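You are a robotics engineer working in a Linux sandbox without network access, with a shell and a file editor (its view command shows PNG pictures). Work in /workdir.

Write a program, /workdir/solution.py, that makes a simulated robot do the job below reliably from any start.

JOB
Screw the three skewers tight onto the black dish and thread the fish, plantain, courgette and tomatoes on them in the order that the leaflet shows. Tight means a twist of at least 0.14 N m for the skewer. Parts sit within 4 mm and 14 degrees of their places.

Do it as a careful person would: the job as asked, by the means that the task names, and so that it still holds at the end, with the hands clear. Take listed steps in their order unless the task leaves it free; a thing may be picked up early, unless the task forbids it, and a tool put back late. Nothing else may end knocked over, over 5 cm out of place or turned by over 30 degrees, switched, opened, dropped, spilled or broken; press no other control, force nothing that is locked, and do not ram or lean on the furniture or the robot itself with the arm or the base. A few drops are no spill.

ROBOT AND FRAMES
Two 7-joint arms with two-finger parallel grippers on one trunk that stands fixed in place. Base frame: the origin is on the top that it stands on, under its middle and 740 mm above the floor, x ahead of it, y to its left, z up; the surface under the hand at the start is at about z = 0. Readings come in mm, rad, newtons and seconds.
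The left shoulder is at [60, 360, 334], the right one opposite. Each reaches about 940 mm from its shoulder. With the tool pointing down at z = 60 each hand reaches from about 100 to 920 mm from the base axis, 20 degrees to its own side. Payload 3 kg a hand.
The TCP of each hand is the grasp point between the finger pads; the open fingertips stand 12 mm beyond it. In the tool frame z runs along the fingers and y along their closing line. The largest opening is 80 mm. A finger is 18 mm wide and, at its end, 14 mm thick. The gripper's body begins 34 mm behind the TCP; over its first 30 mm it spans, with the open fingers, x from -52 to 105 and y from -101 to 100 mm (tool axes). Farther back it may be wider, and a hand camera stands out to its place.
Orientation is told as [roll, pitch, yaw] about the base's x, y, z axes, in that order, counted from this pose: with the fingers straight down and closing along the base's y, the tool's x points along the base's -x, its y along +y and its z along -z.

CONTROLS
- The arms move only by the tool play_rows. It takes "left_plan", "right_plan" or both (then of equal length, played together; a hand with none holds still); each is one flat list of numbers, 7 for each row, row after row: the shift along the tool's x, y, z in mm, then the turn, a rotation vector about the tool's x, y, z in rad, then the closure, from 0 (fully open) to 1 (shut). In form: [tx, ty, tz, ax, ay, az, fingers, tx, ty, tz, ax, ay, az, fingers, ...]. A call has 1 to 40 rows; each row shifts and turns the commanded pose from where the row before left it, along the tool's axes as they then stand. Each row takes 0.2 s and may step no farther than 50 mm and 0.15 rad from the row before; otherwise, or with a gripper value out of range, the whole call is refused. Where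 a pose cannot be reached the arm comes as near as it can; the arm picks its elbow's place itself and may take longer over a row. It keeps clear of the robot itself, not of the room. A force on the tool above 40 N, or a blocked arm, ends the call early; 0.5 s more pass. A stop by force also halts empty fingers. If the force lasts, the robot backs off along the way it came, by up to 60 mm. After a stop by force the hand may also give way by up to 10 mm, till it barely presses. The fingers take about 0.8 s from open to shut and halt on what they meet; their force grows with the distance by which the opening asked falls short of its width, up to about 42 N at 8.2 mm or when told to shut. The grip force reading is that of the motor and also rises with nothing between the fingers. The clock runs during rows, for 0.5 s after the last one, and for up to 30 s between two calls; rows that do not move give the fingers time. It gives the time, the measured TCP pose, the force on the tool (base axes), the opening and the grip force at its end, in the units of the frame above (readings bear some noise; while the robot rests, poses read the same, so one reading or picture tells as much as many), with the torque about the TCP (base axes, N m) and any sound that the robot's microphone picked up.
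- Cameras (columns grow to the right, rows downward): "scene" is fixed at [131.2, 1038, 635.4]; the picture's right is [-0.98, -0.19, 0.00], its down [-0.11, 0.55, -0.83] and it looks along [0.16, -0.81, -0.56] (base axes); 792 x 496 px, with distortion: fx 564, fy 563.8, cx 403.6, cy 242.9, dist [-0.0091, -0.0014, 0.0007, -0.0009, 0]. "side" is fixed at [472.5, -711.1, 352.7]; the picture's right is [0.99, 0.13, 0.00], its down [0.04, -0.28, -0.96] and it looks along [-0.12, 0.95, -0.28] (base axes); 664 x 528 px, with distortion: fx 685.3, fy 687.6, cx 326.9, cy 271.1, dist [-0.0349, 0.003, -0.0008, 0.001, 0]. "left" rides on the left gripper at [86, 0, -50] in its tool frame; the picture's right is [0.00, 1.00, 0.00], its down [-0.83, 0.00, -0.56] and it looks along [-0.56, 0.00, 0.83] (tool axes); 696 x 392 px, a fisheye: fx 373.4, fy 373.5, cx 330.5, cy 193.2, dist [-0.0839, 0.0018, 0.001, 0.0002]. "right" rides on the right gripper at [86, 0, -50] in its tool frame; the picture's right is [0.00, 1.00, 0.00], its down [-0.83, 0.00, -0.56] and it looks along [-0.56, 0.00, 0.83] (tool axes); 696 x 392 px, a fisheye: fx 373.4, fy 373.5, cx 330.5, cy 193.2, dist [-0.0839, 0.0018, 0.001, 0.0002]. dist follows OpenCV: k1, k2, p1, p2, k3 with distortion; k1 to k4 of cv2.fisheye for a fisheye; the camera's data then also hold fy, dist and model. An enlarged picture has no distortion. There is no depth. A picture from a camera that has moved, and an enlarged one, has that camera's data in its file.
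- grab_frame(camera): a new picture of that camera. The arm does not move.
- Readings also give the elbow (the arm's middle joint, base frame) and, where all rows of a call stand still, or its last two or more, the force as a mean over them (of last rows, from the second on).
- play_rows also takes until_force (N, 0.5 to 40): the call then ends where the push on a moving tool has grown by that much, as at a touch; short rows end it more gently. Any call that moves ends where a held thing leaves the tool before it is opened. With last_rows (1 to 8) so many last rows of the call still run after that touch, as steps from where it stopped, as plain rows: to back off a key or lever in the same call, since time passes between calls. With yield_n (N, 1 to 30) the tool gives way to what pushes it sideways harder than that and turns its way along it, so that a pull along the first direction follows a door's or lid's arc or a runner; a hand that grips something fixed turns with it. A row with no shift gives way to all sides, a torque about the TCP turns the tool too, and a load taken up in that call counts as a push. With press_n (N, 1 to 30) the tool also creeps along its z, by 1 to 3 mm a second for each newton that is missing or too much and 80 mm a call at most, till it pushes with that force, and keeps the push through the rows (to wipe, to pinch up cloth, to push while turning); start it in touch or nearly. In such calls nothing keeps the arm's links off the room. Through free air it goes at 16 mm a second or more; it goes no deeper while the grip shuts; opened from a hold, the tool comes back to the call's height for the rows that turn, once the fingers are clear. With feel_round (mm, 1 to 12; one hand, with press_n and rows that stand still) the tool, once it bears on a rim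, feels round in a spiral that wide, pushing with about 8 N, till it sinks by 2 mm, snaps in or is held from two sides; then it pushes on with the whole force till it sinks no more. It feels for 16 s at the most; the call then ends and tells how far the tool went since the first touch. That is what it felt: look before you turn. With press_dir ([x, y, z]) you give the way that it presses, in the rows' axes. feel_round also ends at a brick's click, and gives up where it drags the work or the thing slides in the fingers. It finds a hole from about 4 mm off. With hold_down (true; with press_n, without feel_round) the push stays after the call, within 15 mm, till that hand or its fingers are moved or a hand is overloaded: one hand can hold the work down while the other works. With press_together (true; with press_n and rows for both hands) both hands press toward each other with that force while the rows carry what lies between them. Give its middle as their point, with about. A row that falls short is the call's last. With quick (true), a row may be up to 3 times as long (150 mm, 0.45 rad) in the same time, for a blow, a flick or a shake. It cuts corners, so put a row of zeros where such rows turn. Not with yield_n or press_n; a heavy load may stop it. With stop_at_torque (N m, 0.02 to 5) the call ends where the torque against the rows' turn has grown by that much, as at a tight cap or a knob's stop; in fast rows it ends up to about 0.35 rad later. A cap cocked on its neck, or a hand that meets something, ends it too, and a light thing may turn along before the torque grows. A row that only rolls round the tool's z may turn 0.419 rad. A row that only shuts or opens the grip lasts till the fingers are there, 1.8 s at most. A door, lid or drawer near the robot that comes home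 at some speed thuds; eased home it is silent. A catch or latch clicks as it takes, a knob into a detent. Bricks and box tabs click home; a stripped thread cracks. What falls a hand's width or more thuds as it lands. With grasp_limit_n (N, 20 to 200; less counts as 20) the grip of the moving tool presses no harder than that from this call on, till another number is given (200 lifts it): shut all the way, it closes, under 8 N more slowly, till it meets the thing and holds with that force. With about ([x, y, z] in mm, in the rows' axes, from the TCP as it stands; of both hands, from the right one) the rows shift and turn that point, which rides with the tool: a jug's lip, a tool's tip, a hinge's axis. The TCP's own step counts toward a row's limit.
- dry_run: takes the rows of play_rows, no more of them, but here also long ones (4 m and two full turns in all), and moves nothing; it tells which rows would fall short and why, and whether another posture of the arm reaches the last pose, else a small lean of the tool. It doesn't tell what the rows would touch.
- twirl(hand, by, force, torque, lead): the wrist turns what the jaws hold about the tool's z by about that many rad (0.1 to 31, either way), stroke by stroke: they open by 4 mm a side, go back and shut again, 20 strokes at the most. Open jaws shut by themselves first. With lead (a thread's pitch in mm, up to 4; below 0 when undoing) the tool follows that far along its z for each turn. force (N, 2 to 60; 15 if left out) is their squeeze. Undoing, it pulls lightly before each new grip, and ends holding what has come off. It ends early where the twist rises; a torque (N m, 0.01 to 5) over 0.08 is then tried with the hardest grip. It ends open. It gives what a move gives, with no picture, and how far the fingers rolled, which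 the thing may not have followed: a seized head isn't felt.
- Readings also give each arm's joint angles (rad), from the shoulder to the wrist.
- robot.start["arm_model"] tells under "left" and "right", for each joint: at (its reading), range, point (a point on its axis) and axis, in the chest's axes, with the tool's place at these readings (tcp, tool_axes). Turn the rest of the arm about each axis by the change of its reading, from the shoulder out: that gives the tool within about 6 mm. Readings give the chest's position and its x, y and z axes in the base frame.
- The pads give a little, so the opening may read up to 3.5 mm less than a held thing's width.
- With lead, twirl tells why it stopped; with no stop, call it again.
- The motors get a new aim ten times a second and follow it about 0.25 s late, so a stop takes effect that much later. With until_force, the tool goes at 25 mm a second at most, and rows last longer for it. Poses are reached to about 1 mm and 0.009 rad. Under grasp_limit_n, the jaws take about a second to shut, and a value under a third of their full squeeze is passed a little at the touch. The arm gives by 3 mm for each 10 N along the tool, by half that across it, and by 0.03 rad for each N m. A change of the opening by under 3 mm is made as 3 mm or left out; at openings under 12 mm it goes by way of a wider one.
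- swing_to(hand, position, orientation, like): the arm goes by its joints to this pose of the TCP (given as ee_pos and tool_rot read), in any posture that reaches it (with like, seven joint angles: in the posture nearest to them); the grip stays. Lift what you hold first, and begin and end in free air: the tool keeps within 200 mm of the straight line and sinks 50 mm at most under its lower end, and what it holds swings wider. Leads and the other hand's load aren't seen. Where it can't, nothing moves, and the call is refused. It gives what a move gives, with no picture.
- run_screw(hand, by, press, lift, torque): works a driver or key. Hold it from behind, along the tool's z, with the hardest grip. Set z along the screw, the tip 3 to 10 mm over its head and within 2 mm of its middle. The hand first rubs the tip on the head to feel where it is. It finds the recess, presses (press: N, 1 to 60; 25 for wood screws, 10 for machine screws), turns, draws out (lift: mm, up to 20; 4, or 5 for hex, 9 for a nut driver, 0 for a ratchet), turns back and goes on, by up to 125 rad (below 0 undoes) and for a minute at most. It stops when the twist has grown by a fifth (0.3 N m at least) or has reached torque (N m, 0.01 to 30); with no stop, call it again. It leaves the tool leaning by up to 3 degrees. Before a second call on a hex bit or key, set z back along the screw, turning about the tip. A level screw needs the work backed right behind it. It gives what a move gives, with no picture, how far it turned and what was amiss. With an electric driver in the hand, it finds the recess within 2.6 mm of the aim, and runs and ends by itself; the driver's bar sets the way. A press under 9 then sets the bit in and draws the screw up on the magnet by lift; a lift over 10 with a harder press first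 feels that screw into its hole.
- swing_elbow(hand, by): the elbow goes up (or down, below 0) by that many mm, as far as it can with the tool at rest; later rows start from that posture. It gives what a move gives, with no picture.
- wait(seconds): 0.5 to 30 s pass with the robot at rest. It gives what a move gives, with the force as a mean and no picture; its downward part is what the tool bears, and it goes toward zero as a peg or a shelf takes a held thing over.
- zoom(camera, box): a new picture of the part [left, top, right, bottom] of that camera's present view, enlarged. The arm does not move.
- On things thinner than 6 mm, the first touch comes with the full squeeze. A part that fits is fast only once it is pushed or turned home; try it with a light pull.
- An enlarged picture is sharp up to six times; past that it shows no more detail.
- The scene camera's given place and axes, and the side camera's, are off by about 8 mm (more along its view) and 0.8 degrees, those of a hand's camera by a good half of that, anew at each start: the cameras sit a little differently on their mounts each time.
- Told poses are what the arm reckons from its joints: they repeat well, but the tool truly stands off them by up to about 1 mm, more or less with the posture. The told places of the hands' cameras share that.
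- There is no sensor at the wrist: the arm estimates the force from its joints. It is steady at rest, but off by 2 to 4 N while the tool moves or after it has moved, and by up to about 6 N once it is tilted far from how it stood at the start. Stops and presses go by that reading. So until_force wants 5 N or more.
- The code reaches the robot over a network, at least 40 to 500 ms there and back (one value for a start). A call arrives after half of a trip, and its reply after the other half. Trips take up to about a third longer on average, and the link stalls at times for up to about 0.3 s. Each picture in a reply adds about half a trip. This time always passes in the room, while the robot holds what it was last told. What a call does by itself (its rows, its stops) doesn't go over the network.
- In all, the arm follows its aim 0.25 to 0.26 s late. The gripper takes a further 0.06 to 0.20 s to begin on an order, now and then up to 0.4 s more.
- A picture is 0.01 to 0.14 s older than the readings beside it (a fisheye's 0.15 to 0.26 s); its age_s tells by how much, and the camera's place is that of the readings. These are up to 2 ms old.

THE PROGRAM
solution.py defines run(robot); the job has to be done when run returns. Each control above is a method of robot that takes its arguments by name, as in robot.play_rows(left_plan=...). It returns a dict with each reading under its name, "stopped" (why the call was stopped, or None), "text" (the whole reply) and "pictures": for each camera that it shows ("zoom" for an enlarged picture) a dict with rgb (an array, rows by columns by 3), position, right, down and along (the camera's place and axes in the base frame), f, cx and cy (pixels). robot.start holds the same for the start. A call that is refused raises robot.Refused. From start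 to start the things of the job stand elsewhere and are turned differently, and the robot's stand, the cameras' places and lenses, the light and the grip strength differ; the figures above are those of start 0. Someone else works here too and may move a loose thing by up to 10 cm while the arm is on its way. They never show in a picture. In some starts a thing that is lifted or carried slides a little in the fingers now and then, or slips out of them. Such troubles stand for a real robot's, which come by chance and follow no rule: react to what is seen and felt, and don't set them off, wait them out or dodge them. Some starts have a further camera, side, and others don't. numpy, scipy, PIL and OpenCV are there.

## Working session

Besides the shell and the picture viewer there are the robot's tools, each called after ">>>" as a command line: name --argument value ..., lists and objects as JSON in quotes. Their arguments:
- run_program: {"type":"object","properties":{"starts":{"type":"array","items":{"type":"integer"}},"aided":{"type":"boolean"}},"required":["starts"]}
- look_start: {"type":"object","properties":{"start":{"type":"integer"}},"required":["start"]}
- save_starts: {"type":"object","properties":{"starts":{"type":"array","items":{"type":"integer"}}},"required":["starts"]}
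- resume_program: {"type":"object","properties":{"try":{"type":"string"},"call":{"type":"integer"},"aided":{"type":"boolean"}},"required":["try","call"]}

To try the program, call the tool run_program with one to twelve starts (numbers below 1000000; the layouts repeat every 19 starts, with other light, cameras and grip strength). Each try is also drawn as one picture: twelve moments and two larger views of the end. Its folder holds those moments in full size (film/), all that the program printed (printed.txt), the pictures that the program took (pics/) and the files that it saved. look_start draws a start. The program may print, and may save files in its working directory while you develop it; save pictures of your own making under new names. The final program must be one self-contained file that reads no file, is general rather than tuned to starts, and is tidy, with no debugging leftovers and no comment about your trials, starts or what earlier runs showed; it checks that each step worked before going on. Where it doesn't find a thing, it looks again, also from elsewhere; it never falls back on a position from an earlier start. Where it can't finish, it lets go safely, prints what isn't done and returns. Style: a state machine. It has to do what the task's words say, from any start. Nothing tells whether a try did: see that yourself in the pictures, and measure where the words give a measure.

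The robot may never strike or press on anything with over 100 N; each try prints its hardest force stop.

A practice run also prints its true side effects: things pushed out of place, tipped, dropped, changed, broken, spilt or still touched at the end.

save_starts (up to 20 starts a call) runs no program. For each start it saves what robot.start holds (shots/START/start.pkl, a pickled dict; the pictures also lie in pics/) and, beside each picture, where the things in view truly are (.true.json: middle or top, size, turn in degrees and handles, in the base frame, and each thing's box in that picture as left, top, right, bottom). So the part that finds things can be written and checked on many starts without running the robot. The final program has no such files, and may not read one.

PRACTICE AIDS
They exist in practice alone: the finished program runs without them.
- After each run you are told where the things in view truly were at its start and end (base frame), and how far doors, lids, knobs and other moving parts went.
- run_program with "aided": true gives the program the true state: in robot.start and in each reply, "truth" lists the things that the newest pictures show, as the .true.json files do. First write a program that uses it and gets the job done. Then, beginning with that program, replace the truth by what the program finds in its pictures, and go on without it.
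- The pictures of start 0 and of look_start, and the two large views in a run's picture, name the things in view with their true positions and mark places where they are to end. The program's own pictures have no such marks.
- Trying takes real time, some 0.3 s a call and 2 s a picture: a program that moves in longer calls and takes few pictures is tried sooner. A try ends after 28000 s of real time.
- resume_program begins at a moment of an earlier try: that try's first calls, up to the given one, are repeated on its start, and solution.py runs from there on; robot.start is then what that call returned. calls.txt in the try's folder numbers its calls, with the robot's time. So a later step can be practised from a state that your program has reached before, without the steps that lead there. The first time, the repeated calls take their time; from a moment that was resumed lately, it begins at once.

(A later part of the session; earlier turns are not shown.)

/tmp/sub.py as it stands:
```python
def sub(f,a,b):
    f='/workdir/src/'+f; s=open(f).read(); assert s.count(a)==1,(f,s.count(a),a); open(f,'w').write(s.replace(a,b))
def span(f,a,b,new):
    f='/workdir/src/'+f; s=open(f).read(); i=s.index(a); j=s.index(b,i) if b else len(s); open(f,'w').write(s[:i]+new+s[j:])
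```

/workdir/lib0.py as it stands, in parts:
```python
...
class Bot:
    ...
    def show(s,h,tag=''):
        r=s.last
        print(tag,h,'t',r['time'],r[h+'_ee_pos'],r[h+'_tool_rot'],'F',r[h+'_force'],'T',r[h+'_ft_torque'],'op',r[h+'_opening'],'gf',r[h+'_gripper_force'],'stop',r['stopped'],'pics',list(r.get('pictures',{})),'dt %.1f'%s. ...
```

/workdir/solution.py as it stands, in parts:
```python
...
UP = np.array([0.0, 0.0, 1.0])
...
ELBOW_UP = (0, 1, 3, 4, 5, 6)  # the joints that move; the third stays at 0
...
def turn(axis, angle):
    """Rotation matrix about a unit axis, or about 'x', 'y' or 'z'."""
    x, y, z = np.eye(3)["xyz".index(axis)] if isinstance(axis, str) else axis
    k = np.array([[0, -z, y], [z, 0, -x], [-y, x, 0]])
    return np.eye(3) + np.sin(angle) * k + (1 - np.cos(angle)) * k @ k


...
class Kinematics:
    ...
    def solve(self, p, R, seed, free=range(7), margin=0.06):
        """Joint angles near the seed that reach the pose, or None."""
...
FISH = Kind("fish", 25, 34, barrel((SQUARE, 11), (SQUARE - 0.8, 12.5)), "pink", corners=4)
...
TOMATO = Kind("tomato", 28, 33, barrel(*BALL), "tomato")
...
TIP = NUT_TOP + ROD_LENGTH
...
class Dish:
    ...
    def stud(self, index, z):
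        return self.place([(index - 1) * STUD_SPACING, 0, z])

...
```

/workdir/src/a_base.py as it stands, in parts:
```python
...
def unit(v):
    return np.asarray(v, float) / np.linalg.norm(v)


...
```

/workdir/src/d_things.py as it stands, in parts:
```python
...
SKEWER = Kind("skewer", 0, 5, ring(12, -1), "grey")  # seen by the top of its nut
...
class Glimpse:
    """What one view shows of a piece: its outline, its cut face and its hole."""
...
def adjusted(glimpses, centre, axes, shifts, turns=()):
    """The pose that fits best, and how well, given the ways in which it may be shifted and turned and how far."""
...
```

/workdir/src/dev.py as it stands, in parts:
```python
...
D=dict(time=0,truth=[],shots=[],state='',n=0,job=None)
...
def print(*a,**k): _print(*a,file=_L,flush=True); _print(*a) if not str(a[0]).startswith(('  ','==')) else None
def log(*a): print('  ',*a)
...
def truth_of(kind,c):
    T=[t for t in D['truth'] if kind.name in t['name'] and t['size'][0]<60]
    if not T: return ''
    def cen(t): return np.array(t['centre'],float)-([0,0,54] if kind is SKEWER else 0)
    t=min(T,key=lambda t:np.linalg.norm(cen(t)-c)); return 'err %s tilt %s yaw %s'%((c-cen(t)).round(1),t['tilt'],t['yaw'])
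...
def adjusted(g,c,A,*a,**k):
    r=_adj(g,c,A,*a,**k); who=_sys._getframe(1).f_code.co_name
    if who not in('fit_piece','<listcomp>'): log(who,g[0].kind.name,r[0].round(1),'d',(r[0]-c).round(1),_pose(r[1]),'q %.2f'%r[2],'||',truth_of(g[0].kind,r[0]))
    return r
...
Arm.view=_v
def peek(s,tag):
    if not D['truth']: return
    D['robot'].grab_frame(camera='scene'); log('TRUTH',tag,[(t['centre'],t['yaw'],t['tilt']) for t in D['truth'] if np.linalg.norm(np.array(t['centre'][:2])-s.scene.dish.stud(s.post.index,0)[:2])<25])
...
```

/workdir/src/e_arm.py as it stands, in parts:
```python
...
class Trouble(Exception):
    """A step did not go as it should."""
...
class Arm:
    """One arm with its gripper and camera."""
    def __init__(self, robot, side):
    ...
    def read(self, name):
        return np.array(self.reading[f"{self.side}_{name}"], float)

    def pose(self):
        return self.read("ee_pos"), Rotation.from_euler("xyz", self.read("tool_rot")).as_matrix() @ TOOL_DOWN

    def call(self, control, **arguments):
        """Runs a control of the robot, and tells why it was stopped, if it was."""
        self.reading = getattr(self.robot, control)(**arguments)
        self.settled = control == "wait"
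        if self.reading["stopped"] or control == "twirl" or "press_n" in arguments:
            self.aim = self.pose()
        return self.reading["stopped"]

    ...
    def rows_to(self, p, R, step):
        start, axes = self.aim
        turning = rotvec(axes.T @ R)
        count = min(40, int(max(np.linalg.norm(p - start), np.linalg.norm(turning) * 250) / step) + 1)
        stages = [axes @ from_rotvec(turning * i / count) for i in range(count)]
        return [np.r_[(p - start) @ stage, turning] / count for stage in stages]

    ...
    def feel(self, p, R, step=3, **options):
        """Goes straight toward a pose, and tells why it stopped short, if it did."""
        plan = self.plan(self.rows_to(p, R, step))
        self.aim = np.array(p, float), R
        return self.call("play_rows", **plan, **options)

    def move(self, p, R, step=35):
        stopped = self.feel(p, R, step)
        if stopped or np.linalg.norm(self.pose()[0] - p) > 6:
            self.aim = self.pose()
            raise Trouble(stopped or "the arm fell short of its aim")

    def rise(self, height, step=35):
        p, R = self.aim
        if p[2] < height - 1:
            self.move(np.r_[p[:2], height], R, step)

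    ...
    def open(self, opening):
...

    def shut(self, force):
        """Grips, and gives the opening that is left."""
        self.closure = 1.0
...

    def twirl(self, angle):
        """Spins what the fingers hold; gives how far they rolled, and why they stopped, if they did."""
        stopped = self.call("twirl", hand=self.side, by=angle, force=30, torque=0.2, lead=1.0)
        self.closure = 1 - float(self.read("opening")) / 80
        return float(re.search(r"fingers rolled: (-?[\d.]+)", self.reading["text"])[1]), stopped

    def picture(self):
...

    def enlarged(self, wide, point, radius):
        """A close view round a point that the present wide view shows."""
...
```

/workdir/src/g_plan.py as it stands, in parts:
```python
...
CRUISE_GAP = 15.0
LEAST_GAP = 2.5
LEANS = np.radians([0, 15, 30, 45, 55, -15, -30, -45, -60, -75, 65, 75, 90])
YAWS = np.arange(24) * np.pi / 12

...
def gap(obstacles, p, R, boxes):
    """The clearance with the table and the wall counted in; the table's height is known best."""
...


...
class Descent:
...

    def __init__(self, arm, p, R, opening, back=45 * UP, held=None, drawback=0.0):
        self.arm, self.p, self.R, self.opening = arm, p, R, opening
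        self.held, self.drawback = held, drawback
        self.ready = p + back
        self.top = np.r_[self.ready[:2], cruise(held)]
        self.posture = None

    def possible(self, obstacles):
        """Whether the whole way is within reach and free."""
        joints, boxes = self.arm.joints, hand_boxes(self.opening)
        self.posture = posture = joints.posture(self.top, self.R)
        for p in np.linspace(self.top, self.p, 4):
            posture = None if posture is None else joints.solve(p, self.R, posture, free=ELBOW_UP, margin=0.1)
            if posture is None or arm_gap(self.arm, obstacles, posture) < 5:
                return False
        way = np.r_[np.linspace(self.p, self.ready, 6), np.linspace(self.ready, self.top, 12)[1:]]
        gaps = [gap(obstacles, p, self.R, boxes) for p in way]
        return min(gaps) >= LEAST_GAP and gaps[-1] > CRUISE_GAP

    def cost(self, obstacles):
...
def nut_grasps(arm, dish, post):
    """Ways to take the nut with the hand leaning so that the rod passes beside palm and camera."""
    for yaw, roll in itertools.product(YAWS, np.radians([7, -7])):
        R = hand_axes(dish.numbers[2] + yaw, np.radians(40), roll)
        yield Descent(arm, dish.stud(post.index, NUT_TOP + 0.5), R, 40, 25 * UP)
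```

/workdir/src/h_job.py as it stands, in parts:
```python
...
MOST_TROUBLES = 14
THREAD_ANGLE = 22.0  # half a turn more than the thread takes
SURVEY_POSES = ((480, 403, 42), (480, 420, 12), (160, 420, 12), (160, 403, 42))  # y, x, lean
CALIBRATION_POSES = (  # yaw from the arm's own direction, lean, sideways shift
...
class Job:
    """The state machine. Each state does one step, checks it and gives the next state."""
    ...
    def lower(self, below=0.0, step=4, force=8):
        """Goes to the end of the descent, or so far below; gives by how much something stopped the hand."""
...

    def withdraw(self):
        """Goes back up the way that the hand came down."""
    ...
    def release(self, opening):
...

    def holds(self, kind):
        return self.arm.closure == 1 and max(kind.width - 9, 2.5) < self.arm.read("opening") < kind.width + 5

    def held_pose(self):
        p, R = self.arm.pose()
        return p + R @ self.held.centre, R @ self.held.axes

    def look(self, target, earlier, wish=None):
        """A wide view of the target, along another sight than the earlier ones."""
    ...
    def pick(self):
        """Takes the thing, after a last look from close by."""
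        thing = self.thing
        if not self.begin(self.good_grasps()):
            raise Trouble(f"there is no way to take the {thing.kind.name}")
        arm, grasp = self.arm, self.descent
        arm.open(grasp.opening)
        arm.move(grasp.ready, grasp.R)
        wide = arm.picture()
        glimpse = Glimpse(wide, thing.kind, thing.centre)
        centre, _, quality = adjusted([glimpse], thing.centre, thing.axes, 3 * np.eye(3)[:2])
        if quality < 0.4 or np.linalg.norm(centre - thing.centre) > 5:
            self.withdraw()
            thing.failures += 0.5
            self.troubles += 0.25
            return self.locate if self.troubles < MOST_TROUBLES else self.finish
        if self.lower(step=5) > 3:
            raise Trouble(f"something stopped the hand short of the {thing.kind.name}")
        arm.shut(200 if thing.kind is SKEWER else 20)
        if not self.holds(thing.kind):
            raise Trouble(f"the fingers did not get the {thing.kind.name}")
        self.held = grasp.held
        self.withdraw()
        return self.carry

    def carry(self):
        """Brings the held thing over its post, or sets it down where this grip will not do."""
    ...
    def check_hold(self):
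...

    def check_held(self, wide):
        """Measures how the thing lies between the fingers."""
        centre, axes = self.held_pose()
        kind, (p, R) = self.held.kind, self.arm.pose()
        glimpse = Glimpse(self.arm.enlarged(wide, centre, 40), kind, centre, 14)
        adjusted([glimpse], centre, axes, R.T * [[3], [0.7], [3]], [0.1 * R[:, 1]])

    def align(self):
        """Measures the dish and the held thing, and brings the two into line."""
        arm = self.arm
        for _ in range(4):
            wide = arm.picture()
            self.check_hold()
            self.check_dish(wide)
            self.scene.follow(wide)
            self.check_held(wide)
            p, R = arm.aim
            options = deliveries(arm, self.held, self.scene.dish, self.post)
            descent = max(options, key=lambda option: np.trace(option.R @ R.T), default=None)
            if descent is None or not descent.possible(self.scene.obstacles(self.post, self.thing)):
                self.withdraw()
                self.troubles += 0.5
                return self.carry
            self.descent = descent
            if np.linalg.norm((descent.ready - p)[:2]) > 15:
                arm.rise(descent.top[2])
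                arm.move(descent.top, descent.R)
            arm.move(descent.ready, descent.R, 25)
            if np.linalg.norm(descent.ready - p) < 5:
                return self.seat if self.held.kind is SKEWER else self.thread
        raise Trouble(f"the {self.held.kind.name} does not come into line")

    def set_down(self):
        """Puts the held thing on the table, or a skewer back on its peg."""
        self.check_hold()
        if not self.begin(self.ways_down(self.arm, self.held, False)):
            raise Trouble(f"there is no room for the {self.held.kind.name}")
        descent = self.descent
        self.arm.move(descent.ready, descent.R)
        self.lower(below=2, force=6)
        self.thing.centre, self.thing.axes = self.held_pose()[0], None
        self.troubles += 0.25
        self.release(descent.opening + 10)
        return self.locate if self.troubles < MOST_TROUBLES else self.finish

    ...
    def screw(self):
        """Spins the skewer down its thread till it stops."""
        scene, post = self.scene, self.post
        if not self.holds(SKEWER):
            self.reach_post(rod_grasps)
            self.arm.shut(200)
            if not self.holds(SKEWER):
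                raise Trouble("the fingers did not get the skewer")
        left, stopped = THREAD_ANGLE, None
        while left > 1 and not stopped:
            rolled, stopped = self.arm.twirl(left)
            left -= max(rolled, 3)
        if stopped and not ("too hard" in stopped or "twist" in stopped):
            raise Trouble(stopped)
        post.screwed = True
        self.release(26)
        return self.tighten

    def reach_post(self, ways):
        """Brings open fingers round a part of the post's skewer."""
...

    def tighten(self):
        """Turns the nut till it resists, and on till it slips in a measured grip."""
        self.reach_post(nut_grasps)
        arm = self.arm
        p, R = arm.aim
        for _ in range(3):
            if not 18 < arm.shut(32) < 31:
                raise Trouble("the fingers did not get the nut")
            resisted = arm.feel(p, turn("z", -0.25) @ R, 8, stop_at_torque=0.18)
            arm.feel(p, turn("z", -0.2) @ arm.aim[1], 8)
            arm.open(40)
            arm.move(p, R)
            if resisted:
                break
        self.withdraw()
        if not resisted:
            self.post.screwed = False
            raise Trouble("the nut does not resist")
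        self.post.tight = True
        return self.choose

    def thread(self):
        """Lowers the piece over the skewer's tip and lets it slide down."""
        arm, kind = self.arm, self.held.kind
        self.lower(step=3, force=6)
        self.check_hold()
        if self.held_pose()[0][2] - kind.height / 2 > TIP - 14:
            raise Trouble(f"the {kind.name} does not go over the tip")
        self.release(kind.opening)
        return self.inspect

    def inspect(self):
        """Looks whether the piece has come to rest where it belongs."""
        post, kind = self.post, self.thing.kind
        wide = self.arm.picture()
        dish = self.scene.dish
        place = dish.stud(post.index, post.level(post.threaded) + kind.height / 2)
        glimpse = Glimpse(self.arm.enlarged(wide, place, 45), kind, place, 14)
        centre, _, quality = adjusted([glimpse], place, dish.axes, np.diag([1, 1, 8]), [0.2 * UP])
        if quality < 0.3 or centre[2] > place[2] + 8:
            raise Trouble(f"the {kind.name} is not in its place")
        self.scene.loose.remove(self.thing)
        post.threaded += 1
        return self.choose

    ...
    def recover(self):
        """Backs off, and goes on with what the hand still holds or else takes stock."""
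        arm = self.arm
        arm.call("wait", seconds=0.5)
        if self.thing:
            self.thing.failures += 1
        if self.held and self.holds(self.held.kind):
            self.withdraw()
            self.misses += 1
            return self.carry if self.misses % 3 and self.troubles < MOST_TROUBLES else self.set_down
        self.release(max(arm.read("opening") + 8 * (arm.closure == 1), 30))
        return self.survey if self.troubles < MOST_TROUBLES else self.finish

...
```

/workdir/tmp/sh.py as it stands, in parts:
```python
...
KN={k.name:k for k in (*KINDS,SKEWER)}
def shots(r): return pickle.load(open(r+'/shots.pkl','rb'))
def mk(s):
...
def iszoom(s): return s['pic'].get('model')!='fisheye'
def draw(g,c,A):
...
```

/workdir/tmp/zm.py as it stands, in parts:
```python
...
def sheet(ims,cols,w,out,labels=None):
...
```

```bash
cd /workdir; export OMP_NUM_THREADS=1
cat > tmp/t10.py <<'E'
from sh import *
ims=[];lab=[]
for r in sys.argv[1:]:
    for s in shots('/workdir/runs/'+r):
        if s['state'] not in('align','thread') or iszoom(s) or not s['held']: continue
        v=mk(s); k=KN[s['kind']]; p,R=s['p'],s['R']; c=p+R@s['held'][0]; A=R@s['held'][1]
        g=Glimpse(v,k,c,14); across=unit(np.cross(c-v.eye,R[:,1]))
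        c2,A2,q=adjusted([g],c,A,[4*across,1.0*R[:,1]])
        T=[t for t in s['truth'] if k.name in t['name'] and t['size'][0]<60]; e=''
        if T:
            cen=lambda t:np.array(t['centre'],float)-([0,0,54] if k is SKEWER else 0)
            t=min(T,key=lambda t:np.linalg.norm(cen(t)-c)); e=((cen(t)-c)@R).round(1),t['tilt']
        print(r,s['n'],k.name,'lean %.0f'%np.degrees(np.arctan2(s['held'][1][0,2],-s['held'][1][2,2])),'across %.1f y %.1f q %.2f'%((c2-c)@across,(c2-c)@R[:,1],q),g.found,e)
        if len(ims)<24 and s['n']%2==0: ims.append(draw(g,c2,A2)[180:,180:480]); lab.append(str(s['n']))
sheet(ims,6,260,'/workdir/tmp/a.png',lab)
E
cd tmp; python t10.py 017_start21 017_start0 | awk 'NR%2==0' | cut -c5-
```

```text
start21 91 skewer lean 0 across -0.6 y 0.5 q 0.63 True (array([-0.8,  0.1, -0.2]), 0)
start21 145 skewer lean 15 across -1.7 y 0.6 q 0.84 True (array([ 0.4, -0.3,  1. ]), 0)
start21 277 skewer lean 30 across -0.9 y 0.5 q 0.93 True (array([-0.8,  0.4,  0. ]), 0)
start21 341 plantain lean 0 across -0.7 y 0.5 q 0.69 True (array([ 0.3, -0.6, -0.8]), 0)
start21 376 courgette lean 0 across -0.1 y 0.9 q 0.84 True (array([-1. ,  0.6,  0.3]), 0)
start21 415 fish lean 15 across 0.3 y 0.6 q 0.95 True (array([-1.3, -0.2, -1.1]), 0)
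start21 428 fish lean 15 across 0.1 y 1.1 q 0.92 True (array([-1.4,  0.3, -0.1]), 0)
start21 441 fish lean 15 across 0.5 y 0.8 q 0.92 True (array([-1.2,  0.2, -0.9]), 0)
start21 482 fish lean 15 across -1.1 y 0.9 q 0.95 True (array([ 0.5,  0.4, -0.5]), 0)
start21 553 fish lean 0 across 0.6 y 1.0 q 0.92 True (array([-1.5, -0.6, -0.3]), 0)
start21 588 tomato lean 0 across 1.5 y 1.3 q 0.66 True (array([-2.4, -0.2,  0. ]), 0)
start21 601 tomato lean 0 across 1.5 y 1.1 q 0.62 True (array([-2.2, -0.5, -0.2]), 1)
start21 636 courgette lean 15 across -0.8 y 0.4 q 0.79 True (array([-0. , -0.1, -0.6]), 0)
start21 671 plantain lean 0 across -0.8 y 0.7 q 0.76 True (array([-0. ,  0.4, -0.8]), 0)
start21 706 tomato lean 0 across -0.2 y 1.1 q 0.70 True (array([-0.6,  0.1, -0.2]), 0)
start21 719 tomato lean 0 across -0.4 y 1.4 q 0.53 True (array([ 0.2, -0.5,  0.5]), 0)
start21 732 tomato lean 0 across 0.0 y 1.5 q 0.54 True (array([ 0.1, -0.4, -0. ]), 0)
start21 769 tomato lean 0 across 0.7 y 0.6 q 0.71 True (array([-1.1, -0.4,  0.4]), 0)
start21 782 tomato lean 0 across 0.6 y 0.5 q 0.71 True (array([-1.4, -0.2,  0.1]), 0)
start21 795 tomato lean 0 across 0.5 y 1.0 q 0.72 True (array([-1.1, -0.3, -0. ]), 0)
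start21 832 tomato lean 0 across 0.5 y -0.0 q 0.67 True (array([-0.7, -0.5, -0.1]), 0)
start21 845 tomato lean 0 across 0.5 y 0.8 q 0.67 True (array([-0. , -0.1, -0.6]), 1)
start0 134 skewer lean 0 across -0.4 y 1.0 q 0.78 True (array([-0.6, -0.2, -0.4]), 0)
start0 253 skewer lean 15 across -3.8 y 0.8 q 0.87 True (array([ 2. , -0.3,  0.6]), 0)
start0 312 skewer lean 0 across -0.1 y 0.9 q 0.54 True (array([-0.8, -0.2, -0.4]), 0)
start0 361 courgette lean 0 across -0.6 y 1.3 q 0.90 True (array([1.4, 0.1, 0.5]), 0)
start0 401 fish lean 0 across 0.0 y 0.0 q 0.00 False (array([ 0.5,  0.5, -0.5]), 0)
start0 414 fish lean 0 across 0.0 y 0.0 q 0.00 False (array([ 0. , -0. , -0.4]), 0)
start0 427 fish lean 0 across 0.0 y 0.0 q 0.00 False (array([ 0.2,  0.5, -0.3]), 0)
start0 472 fish lean 0 across 0.0 y 0.0 q 0.00 False (array([-0.7, -0.5,  0.2]), 0)
start0 485 fish lean 0 across 0.0 y 0.0 q 0.00 False (array([-0.9, -0.2, -0.3]), 0)
start0 498 fish lean 0 across 0.0 y 0.0 q 0.00 False (array([-0.8, -0.1,  0.1]), 0)
start0 543 fish lean 0 across 0.0 y 0.0 q 0.00 False (array([-0.5, -0.4,  0.3]), 0)
start0 556 fish lean 0 across 0.0 y 0.0 q 0.00 False (array([-1.1,  0. , -0.2]), 0)
start0 569 fish lean 0 across 0.0 y 0.0 q 0.00 False (array([-0.8,  0.3, -0.2]), 0)
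start0 614 fish lean 0 across 0.0 y 0.0 q 0.00 False (array([-0.3,  0.3,  0.4]), 0)
start0 627 fish lean 0 across 0.0 y 0.0 q 0.00 False (array([-1. , -0.4, -0.6]), 0)
start0 640 fish lean 0 across 0.0 y 0.0 q 0.00 False (array([-0.6, -0. ,  0. ]), 0)
```

View /workdir/tmp/a.png

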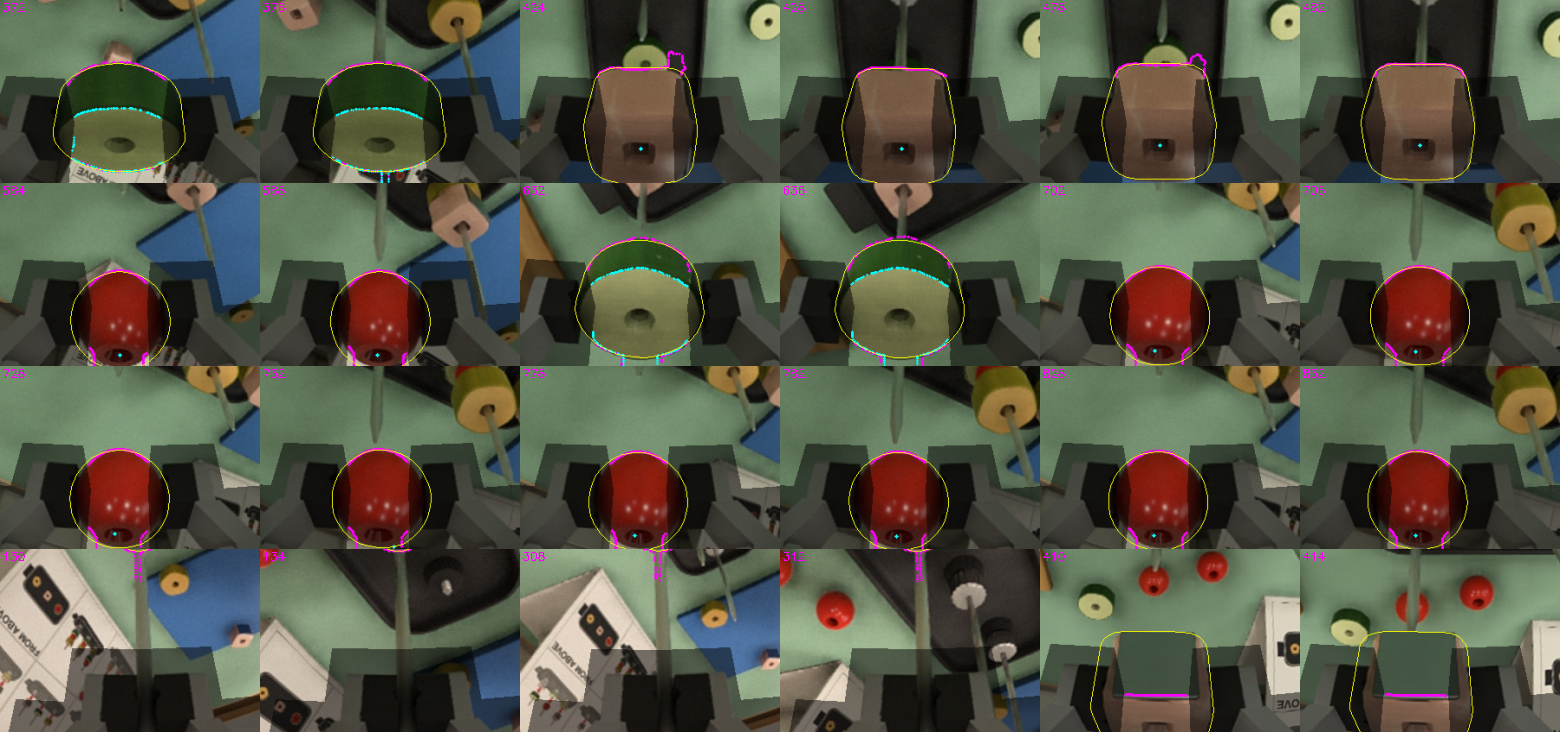

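```bash
cd /workdir; cat tmp/sub.py; cp -r src tmp/src_c3; cat > tmp/ed1.py <<'E'
from sub import *
sub('e_arm.py','''        start, axes = self.aim
''','''        start, axes = self.pose()[0], self.aim[1]
''')
sub('e_arm.py','''    def twirl(self, angle):''','''    def ease_shut(self, widest, narrowest):
        """Closes a little farther each time, till the fingers just press; a large step would squeeze with 20 N."""
        opening = widest
        for _ in range(12):
            self.closure = 1 - opening / 80
            rows = [0, 0, 0, 0, 0, 0, self.closure - 0.06, 0, 0, 0, 0, 0, 0, self.closure]
            self.call("play_rows", **{f"{self.side}_plan": rows})
            force = self.read("gripper_force")
            if 1.2 < force < 9 or opening < narrowest:
                return
            opening += 0.5 if force > 9 else -0.35
        self.open(widest + 5)

    def twirl(self, angle):''')
sub('g_plan.py','''    def __init__(self, arm, p, R, opening, back=45 * UP, held=None, drawback=0.0):
        self.arm, self.p, self.R, self.opening = arm, p, R, opening
        self.held, self.drawback = held, drawback
''','''    def __init__(self, arm, p, R, opening, back=45 * UP, held=None, drawback=0.0, stroke=0.0):
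        self.arm, self.p, self.R, self.opening = arm, p, R, opening
        self.held, self.drawback = held, drawback
        self.turned = turn("z", -stroke) @ R
''')
sub('g_plan.py','''        for p in np.linspace(self.top, self.p, 4):
            posture = None if posture is None else joints.solve(p, self.R, posture, free=ELBOW_UP, margin=0.1)
''','''        for p, R in [(p, self.R) for p in np.linspace(self.top, self.p, 4)] + [(self.p, self.turned)]:
            posture = None if posture is None else joints.solve(p, R, posture, free=ELBOW_UP, margin=0.1)
''')
sub('g_plan.py','''        return min(gaps) >= LEAST_GAP and gaps[-1] > CRUISE_GAP
''','''        return min(*gaps, gap(obstacles, self.p, self.turned, boxes)) >= LEAST_GAP and gaps[-1] > CRUISE_GAP
''')
sub('g_plan.py','''R, 40, 25 * UP)''','''R, 40, 25 * UP, stroke=STROKE)''')
sub('g_plan.py','''LEAST_GAP = 2.5
''','''LEAST_GAP = 2.5
STROKE = 0.4
''')
sub('h_job.py','''THREAD_ANGLE = 22.0  # half a turn more than the thread takes
''','''TIGHT = 0.14  # N m
THREAD_ANGLE = 19.6  # a little more than the thread's three turns
''')
span('h_job.py','''    def holds(self, kind):''','''    def held_pose(self):''','''    def holds(self, kind):
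        """Whether the fingers have such a thing; a tomato may lie between them with next to no force."""
        arm = self.arm
        if kind is TOMATO and arm.read("gripper_force") < 0.8:
            return arm.read("opening") < 35 and Glimpse(arm.picture(), kind, arm.pose()[0]).found
        return arm.read("gripper_force") > 0.7 and max(kind.width - 9, 2.5) < arm.read("opening") < kind.width + 5

''')
span('h_job.py','''        if quality < 0.4 or np.linalg.norm(centre - thing.centre) > 5:''','''        return self.carry

    def carry''','''        if quality < 0.4 or np.linalg.norm(centre - thing.centre) > 4:
            self.withdraw()
            thing.failures += 0.5
            self.troubles += 0.25
            return self.locate if self.troubles < MOST_TROUBLES else self.finish
        shift = (centre - thing.centre) / 2
        thing.centre, grasp.p = thing.centre + shift, grasp.p + shift
        if self.lower(step=5) > 3:
            raise Trouble(f"something stopped the hand short of the {thing.kind.name}")
        if thing.kind is TOMATO:
            arm.ease_shut(33.2, 30.3)
        else:
            arm.shut(200 if thing.kind is SKEWER else 20)
        if not self.holds(thing.kind):
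            raise Trouble(f"the fingers did not get the {thing.kind.name}")
        self.held = grasp.held
        self.held.centre += (grasp.p - arm.pose()[0]) @ grasp.R * [1, 0, 1]
        self.withdraw()
''')
span('h_job.py','''    def check_held(self, wide):''','''    def align(self):''','''    def slide(self, wide):
        """How far the held piece has slid in the fingers, across the camera's sight; a fish's skin does not show."""
        (centre, axes), R = self.held_pose(), self.arm.pose()[1]
        if self.held.kind is FISH and self.held.axes[0, 1] < -0.3:
            return 0.0
        across = unit(np.cross(centre - wide.eye, R[:, 1]))
        found = adjusted([Glimpse(wide, self.held.kind, centre, 14)], centre, axes, [4 * across, R[:, 1]])[0]
        return (found - centre) @ across

    def find_nut(self, wide):
        """Measures where the held skewer's nut hangs; far aside means that it has turned in the fingers."""
        (centre, axes), (p, R), held = self.held_pose(), self.arm.pose(), self.held
        glimpse = Glimpse(self.arm.enlarged(wide, centre, 45), SKEWER, centre, 18)
        centre, _, quality = adjusted([glimpse], centre, axes, R.T * [[4], [1], [2]])
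        if quality > 0.6:
            centre = (centre - p) @ R
            angle = np.arctan2(*centre[::2]) - np.arctan2(*held.centre[::2])
            held.centre, held.axes = centre, turn("y", angle * (abs(angle) > 0.045)) @ held.axes

''')
sub('h_job.py','''            self.check_held(wide)
''','''            if self.held.kind is SKEWER:
                self.find_nut(wide)
            elif abs(self.slide(wide)) > 4:
                return self.set_down
''')
sub('h_job.py','''        if not self.holds(SKEWER):
            self.reach_post(rod_grasps)''','''        if not self.descent:
            self.reach_post(rod_grasps)''')
span('h_job.py','''    def tighten(self):''','''    def inspect(self):''','''    def tighten(self):
        """Turns the nut, stroke by stroke, till it slips in a measured grip with twist enough."""
        self.reach_post(nut_grasps)
        arm, post, twists = self.arm, self.post, []
        p, R = arm.aim
        while len(twists) < 8 and not post.tight:
            if not 18 < arm.shut(32) < 31:
                raise Trouble("the fingers did not get the nut")
            arm.move(p, self.descent.turned, 20)
            loaded = arm.read("ft_torque")[2]
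            arm.open(40)
            twists.append(loaded - arm.read("ft_torque")[2])
            arm.move(p, R)
            post.tight = len(twists) > 2 and np.mean(twists[-3:]) > TIGHT
        self.withdraw()
        post.screwed = post.tight
        self.troubles += 2 * (not post.tight)
        return self.choose

    def mouth(self):
        """The place of the lower end of the held piece's hole."""
        centre, axes = self.held_pose()
        return centre - self.held.kind.height / 2 * axes[:, 2]

    def thread(self):
        """Lowers the piece over the skewer's tip, feeling round for its hole if need be, and lets it slide down."""
        arm, kind, R = self.arm, self.held.kind, self.descent.R
        above = self.scene.dish.stud(self.post.index, TIP + 3)
        aside = [3.5 * turn("z", np.radians(way)) @ np.cross(UP, R[:, 1]) for way in (0, 180, 60, 240, 120, 300)]
        before = self.slide(arm.picture()) if kind is TOMATO else 0.0
        for offset in [0 * UP, *aside]:
            for _ in range(3):
                shift = above + offset - self.mouth()
                if np.linalg.norm(shift) > 0.7:
                    arm.move(arm.pose()[0] + shift, R, 10)
            start = arm.pose()[0]
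            stopped = arm.feel(start - 14 * UP, R, 1.2, until_force=6)
            if self.mouth()[2] < TIP - 4:
                break
            arm.rise(start[2])
        else:
            print(f"thread: the {kind.name} does not go over the tip")
            return self.set_down
        self.check_hold()
        if kind is TOMATO and abs(self.slide(arm.picture()) - before) > 2.5:
            print("thread: the tip has pushed the tomato aside")
            return self.set_down
        if not stopped:
            arm.feel(np.r_[arm.pose()[0][:2], self.descent.p[2]], R, 3, until_force=6)
        self.release(kind.opening)
        return self.inspect

''')
sub('h_job.py','''        """Puts the held thing on the table, or a skewer back on its peg."""
        self.check_hold()
''','''        """Puts the held thing on the table, or a skewer back on its peg."""
        self.withdraw()
        self.check_hold()
''')
sub('h_job.py','''        self.release(max(arm.read("opening") + 8 * (arm.closure == 1), 30))''','''        self.release(max(arm.read("opening") + 8 * (self.held is not None or arm.closure == 1), 30))''')
sub('dev.py','''def peek(s,tag):''','''_ease=Arm.ease_shut
def _e(s,*a):
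    n=D['n']; _ease(s,*a); log('eased',D['n']-n,'%.2f'%(80-80*s.closure),s.read('opening'),s.read('gripper_force'))
Arm.ease_shut=_e
_slide=Job.slide
def _s(s,w):
    r=_slide(s,w); c=s.held_pose()[0]; log('slide %.1f'%r,'grip',s.arm.read('opening'),s.arm.read('gripper_force'),truth_of(s.held.kind,c)); return r
Job.slide=_s
_feel=Arm.feel
def _f(s,p,R,step=3,**k):
    r=_feel(s,p,R,step,**k); j=D['job']
    if D['state']=='thread' and j.held and 'until_force' in k: log('depth %.1f'%(TIP-j.mouth()[2]),'off',(j.mouth()-j.scene.dish.stud(j.post.index,0))[:2].round(1),'STOP' if r else '')
    if D['state']=='tighten' and step==20: D['tz']=s.read('ft_torque')[2]
    elif D['state']=='tighten' and 'tz' in D: D.pop('tz')
    return r
Arm.feel=_f
_open=Arm.open
def _o(s,w):
    _open(s,w)
    if 'tz' in D: log('twist %.2f'%(D.pop('tz')-s.read('ft_torque')[2]))
Arm.open=_o
def peek(s,tag):''')
sub('dev.py',"if who not in('fit_piece','<listcomp>')","if who not in('fit_piece','<listcomp>','slide')")
E
cd tmp; python ed1.py; cd ..; python build.py dev; python -c "import ast;ast.parse(open('solution.py').read())"
```

```text
def sub(f,a,b):
    f='/workdir/src/'+f; s=open(f).read(); assert s.count(a)==1,(f,s.count(a),a); open(f,'w').write(s.replace(a,b))
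def span(f,a,b,new):
    f='/workdir/src/'+f; s=open(f).read(); i=s.index(a); j=s.index(b,i) if b else len(s); open(f,'w').write(s[:i]+new+s[j:])
1691 lines
```

>>> run_program --starts '[21,3]' --aided true

```text
start 21: the program ran to its end; ended at 1354 s after 690 calls; force stops 0; side effects: none; picture: runs/029_start21/film.png
truly, at the start (base frame, mm): skewer dish middle [355.0, -92.0, 15.0], turned -89.0 degrees; plantain slice middle [459.0, 296.0, 11.0], turned 58.0 degrees; fish chunk middle [329.0, 205.0, 25.0], turned -153.0 degrees; courgette slice middle [427.0, -544.0, 9.0], turned 116.0 degrees; cherry tomato middle [487.0, -375.0, 26.0], turned 80.0 degrees; courgette slice middle [186.0, -401.0, 9.0], turned -113.0 degrees; cherry tomato middle [498.0, -488.0, 14.0], turned -172.0 degrees; plantain slice middle [526.0, -137.0, 11.0], turned 52.0 degrees; fish chunk middle [481.0, 37.0, 17.0], turned 20.0 degrees; fish chunk middle [456.0, -81.0, 13.0], turned 154.0 degrees; courgette slice middle [227.0, -103.0, 9.0], turned 160.0 degrees; cherry tomato middle [503.0, -230.0, 14.0], turned 117.0 degrees; plantain slice middle [228.0, -18.0, 11.0], turned -52.0 degrees; skewer middle [285.0, -455.0, 85.0], turned -99.0 degrees; skewer middle [359.0, -467.0, 85.0], turned -99.0 degrees; skewer middle [433.0, -479.0, 85.0], turned -99.0 degrees
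truly, at the end (base frame, mm): skewer dish middle [357.0, -85.0, 15.0], turned -91.0 degrees; plantain slice middle [459.0, 296.0, 11.0], turned 58.0 degrees; fish chunk middle [329.0, 205.0, 25.0], turned -153.0 degrees; courgette slice middle [357.0, -72.0, 45.0], turned -104.0 degrees; cherry tomato middle [487.0, -375.0, 26.0], turned 80.0 degrees; courgette slice middle [186.0, -401.0, 9.0], turned -113.0 degrees; cherry tomato middle [498.0, -488.0, 14.0], turned -172.0 degrees; plantain slice middle [359.0, 2.0, 47.0], turned -22.0 degrees; fish chunk middle [524.0, -32.0, 13.0], turned 120.0 degrees; fish chunk middle [356.0, -148.0, 49.0], turned -83.0 degrees; courgette slice middle [227.0, -103.0, 9.0], turned 160.0 degrees; cherry tomato middle [503.0, -230.0, 14.0], turned 117.0 degrees; plantain slice middle [228.0, -18.0, 11.0], turned -52.0 degrees; skewer middle [355.0, -147.0, 91.0], turned -71.0 degrees; skewer middle [358.0, 3.0, 91.0], turned -40.0 degrees; skewer middle [357.0, -72.0, 91.0], turned -26.0 degrees
align: the dish is not where it was
align: the dish is not where it was
align: the dish is not where it was
align: the dish is not where it was
align: the dish is not where it was
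align: the dish is not where it was
align: the dish is not where it was
align: the dish is not where it was
Not done: skewer 1 lacks fish, courgette, tomato.
Not done: skewer 2 lacks tomato, plantain, fish.
Not done: skewer 3 lacks courgette, tomato, plantain.

start 3: the program ran to its end; ended at 1387 s after 548 calls; force stops 0; side effects: none; picture: runs/029_start3/film.png
truly, at the start (base frame, mm): skewer dish middle [233.0, -106.0, 15.0], turned -89.0 degrees; plantain slice middle [370.0, 160.0, 23.0], turned -148.0 degrees; fish chunk middle [491.0, 10.0, 13.0], turned 55.0 degrees; courgette slice middle [431.0, -182.0, 15.0], turned 179.0 degrees; cherry tomato middle [194.0, -394.0, 14.0], turned -76.0 degrees; courgette slice middle [449.0, -75.0, 9.0], turned -37.0 degrees; cherry tomato middle [522.0, -468.0, 14.0], turned 45.0 degrees; plantain slice middle [316.0, 300.0, 11.0], turned -52.0 degrees; fish chunk middle [180.0, 57.0, 17.0], turned 175.0 degrees; fish chunk middle [145.0, 223.0, 13.0], turned 128.0 degrees; courgette slice middle [575.0, -293.0, 16.0], turned -169.0 degrees; cherry tomato middle [522.0, -142.0, 14.0], turned -86.0 degrees; plantain slice middle [225.0, 317.0, 11.0], turned -115.0 degrees; skewer middle [374.0, -384.0, 85.0], turned -84.0 degrees; skewer middle [449.0, -376.0, 85.0], turned -84.0 degrees; skewer middle [524.0, -368.0, 85.0], turned -84.0 degrees
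truly, at the end (base frame, mm): skewer dish middle [243.0, -109.0, 15.0], turned -95.0 degrees; plantain slice middle [370.0, 160.0, 23.0], turned -148.0 degrees; fish chunk middle [491.0, 10.0, 13.0], turned 55.0 degrees; courgette slice middle [431.0, -182.0, 15.0], turned 179.0 degrees; cherry tomato middle [194.0, -394.0, 14.0], turned -76.0 degrees; courgette slice middle [449.0, -75.0, 9.0], turned -37.0 degrees; cherry tomato middle [522.0, -468.0, 14.0], turned 45.0 degrees; plantain slice middle [316.0, 300.0, 11.0], turned -52.0 degrees; fish chunk middle [180.0, 57.0, 17.0], turned 175.0 degrees; fish chunk middle [145.0, 223.0, 13.0], turned 128.0 degrees; courgette slice middle [575.0, -293.0, 16.0], turned -170.0 degrees; cherry tomato middle [522.0, -142.0, 14.0], turned -86.0 degrees; plantain slice middle [225.0, 317.0, 11.0], turned -115.0 degrees; skewer middle [374.0, -384.0, 85.0], turned -84.0 degrees; skewer middle [244.0, -96.0, 91.0], turned -25.0 degrees; skewer middle [250.0, -22.0, 91.0], turned -28.0 degrees
Not done: skewer 1 is not screwed tight.
Not done: skewer 1 lacks plantain, fish, courgette, tomato.
Not done: skewer 2 lacks courgette, tomato, plantain, fish.
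Not done: skewer 3 is not screwed tight.
Not done: skewer 3 lacks fish, courgette, tomato, plantain.
```

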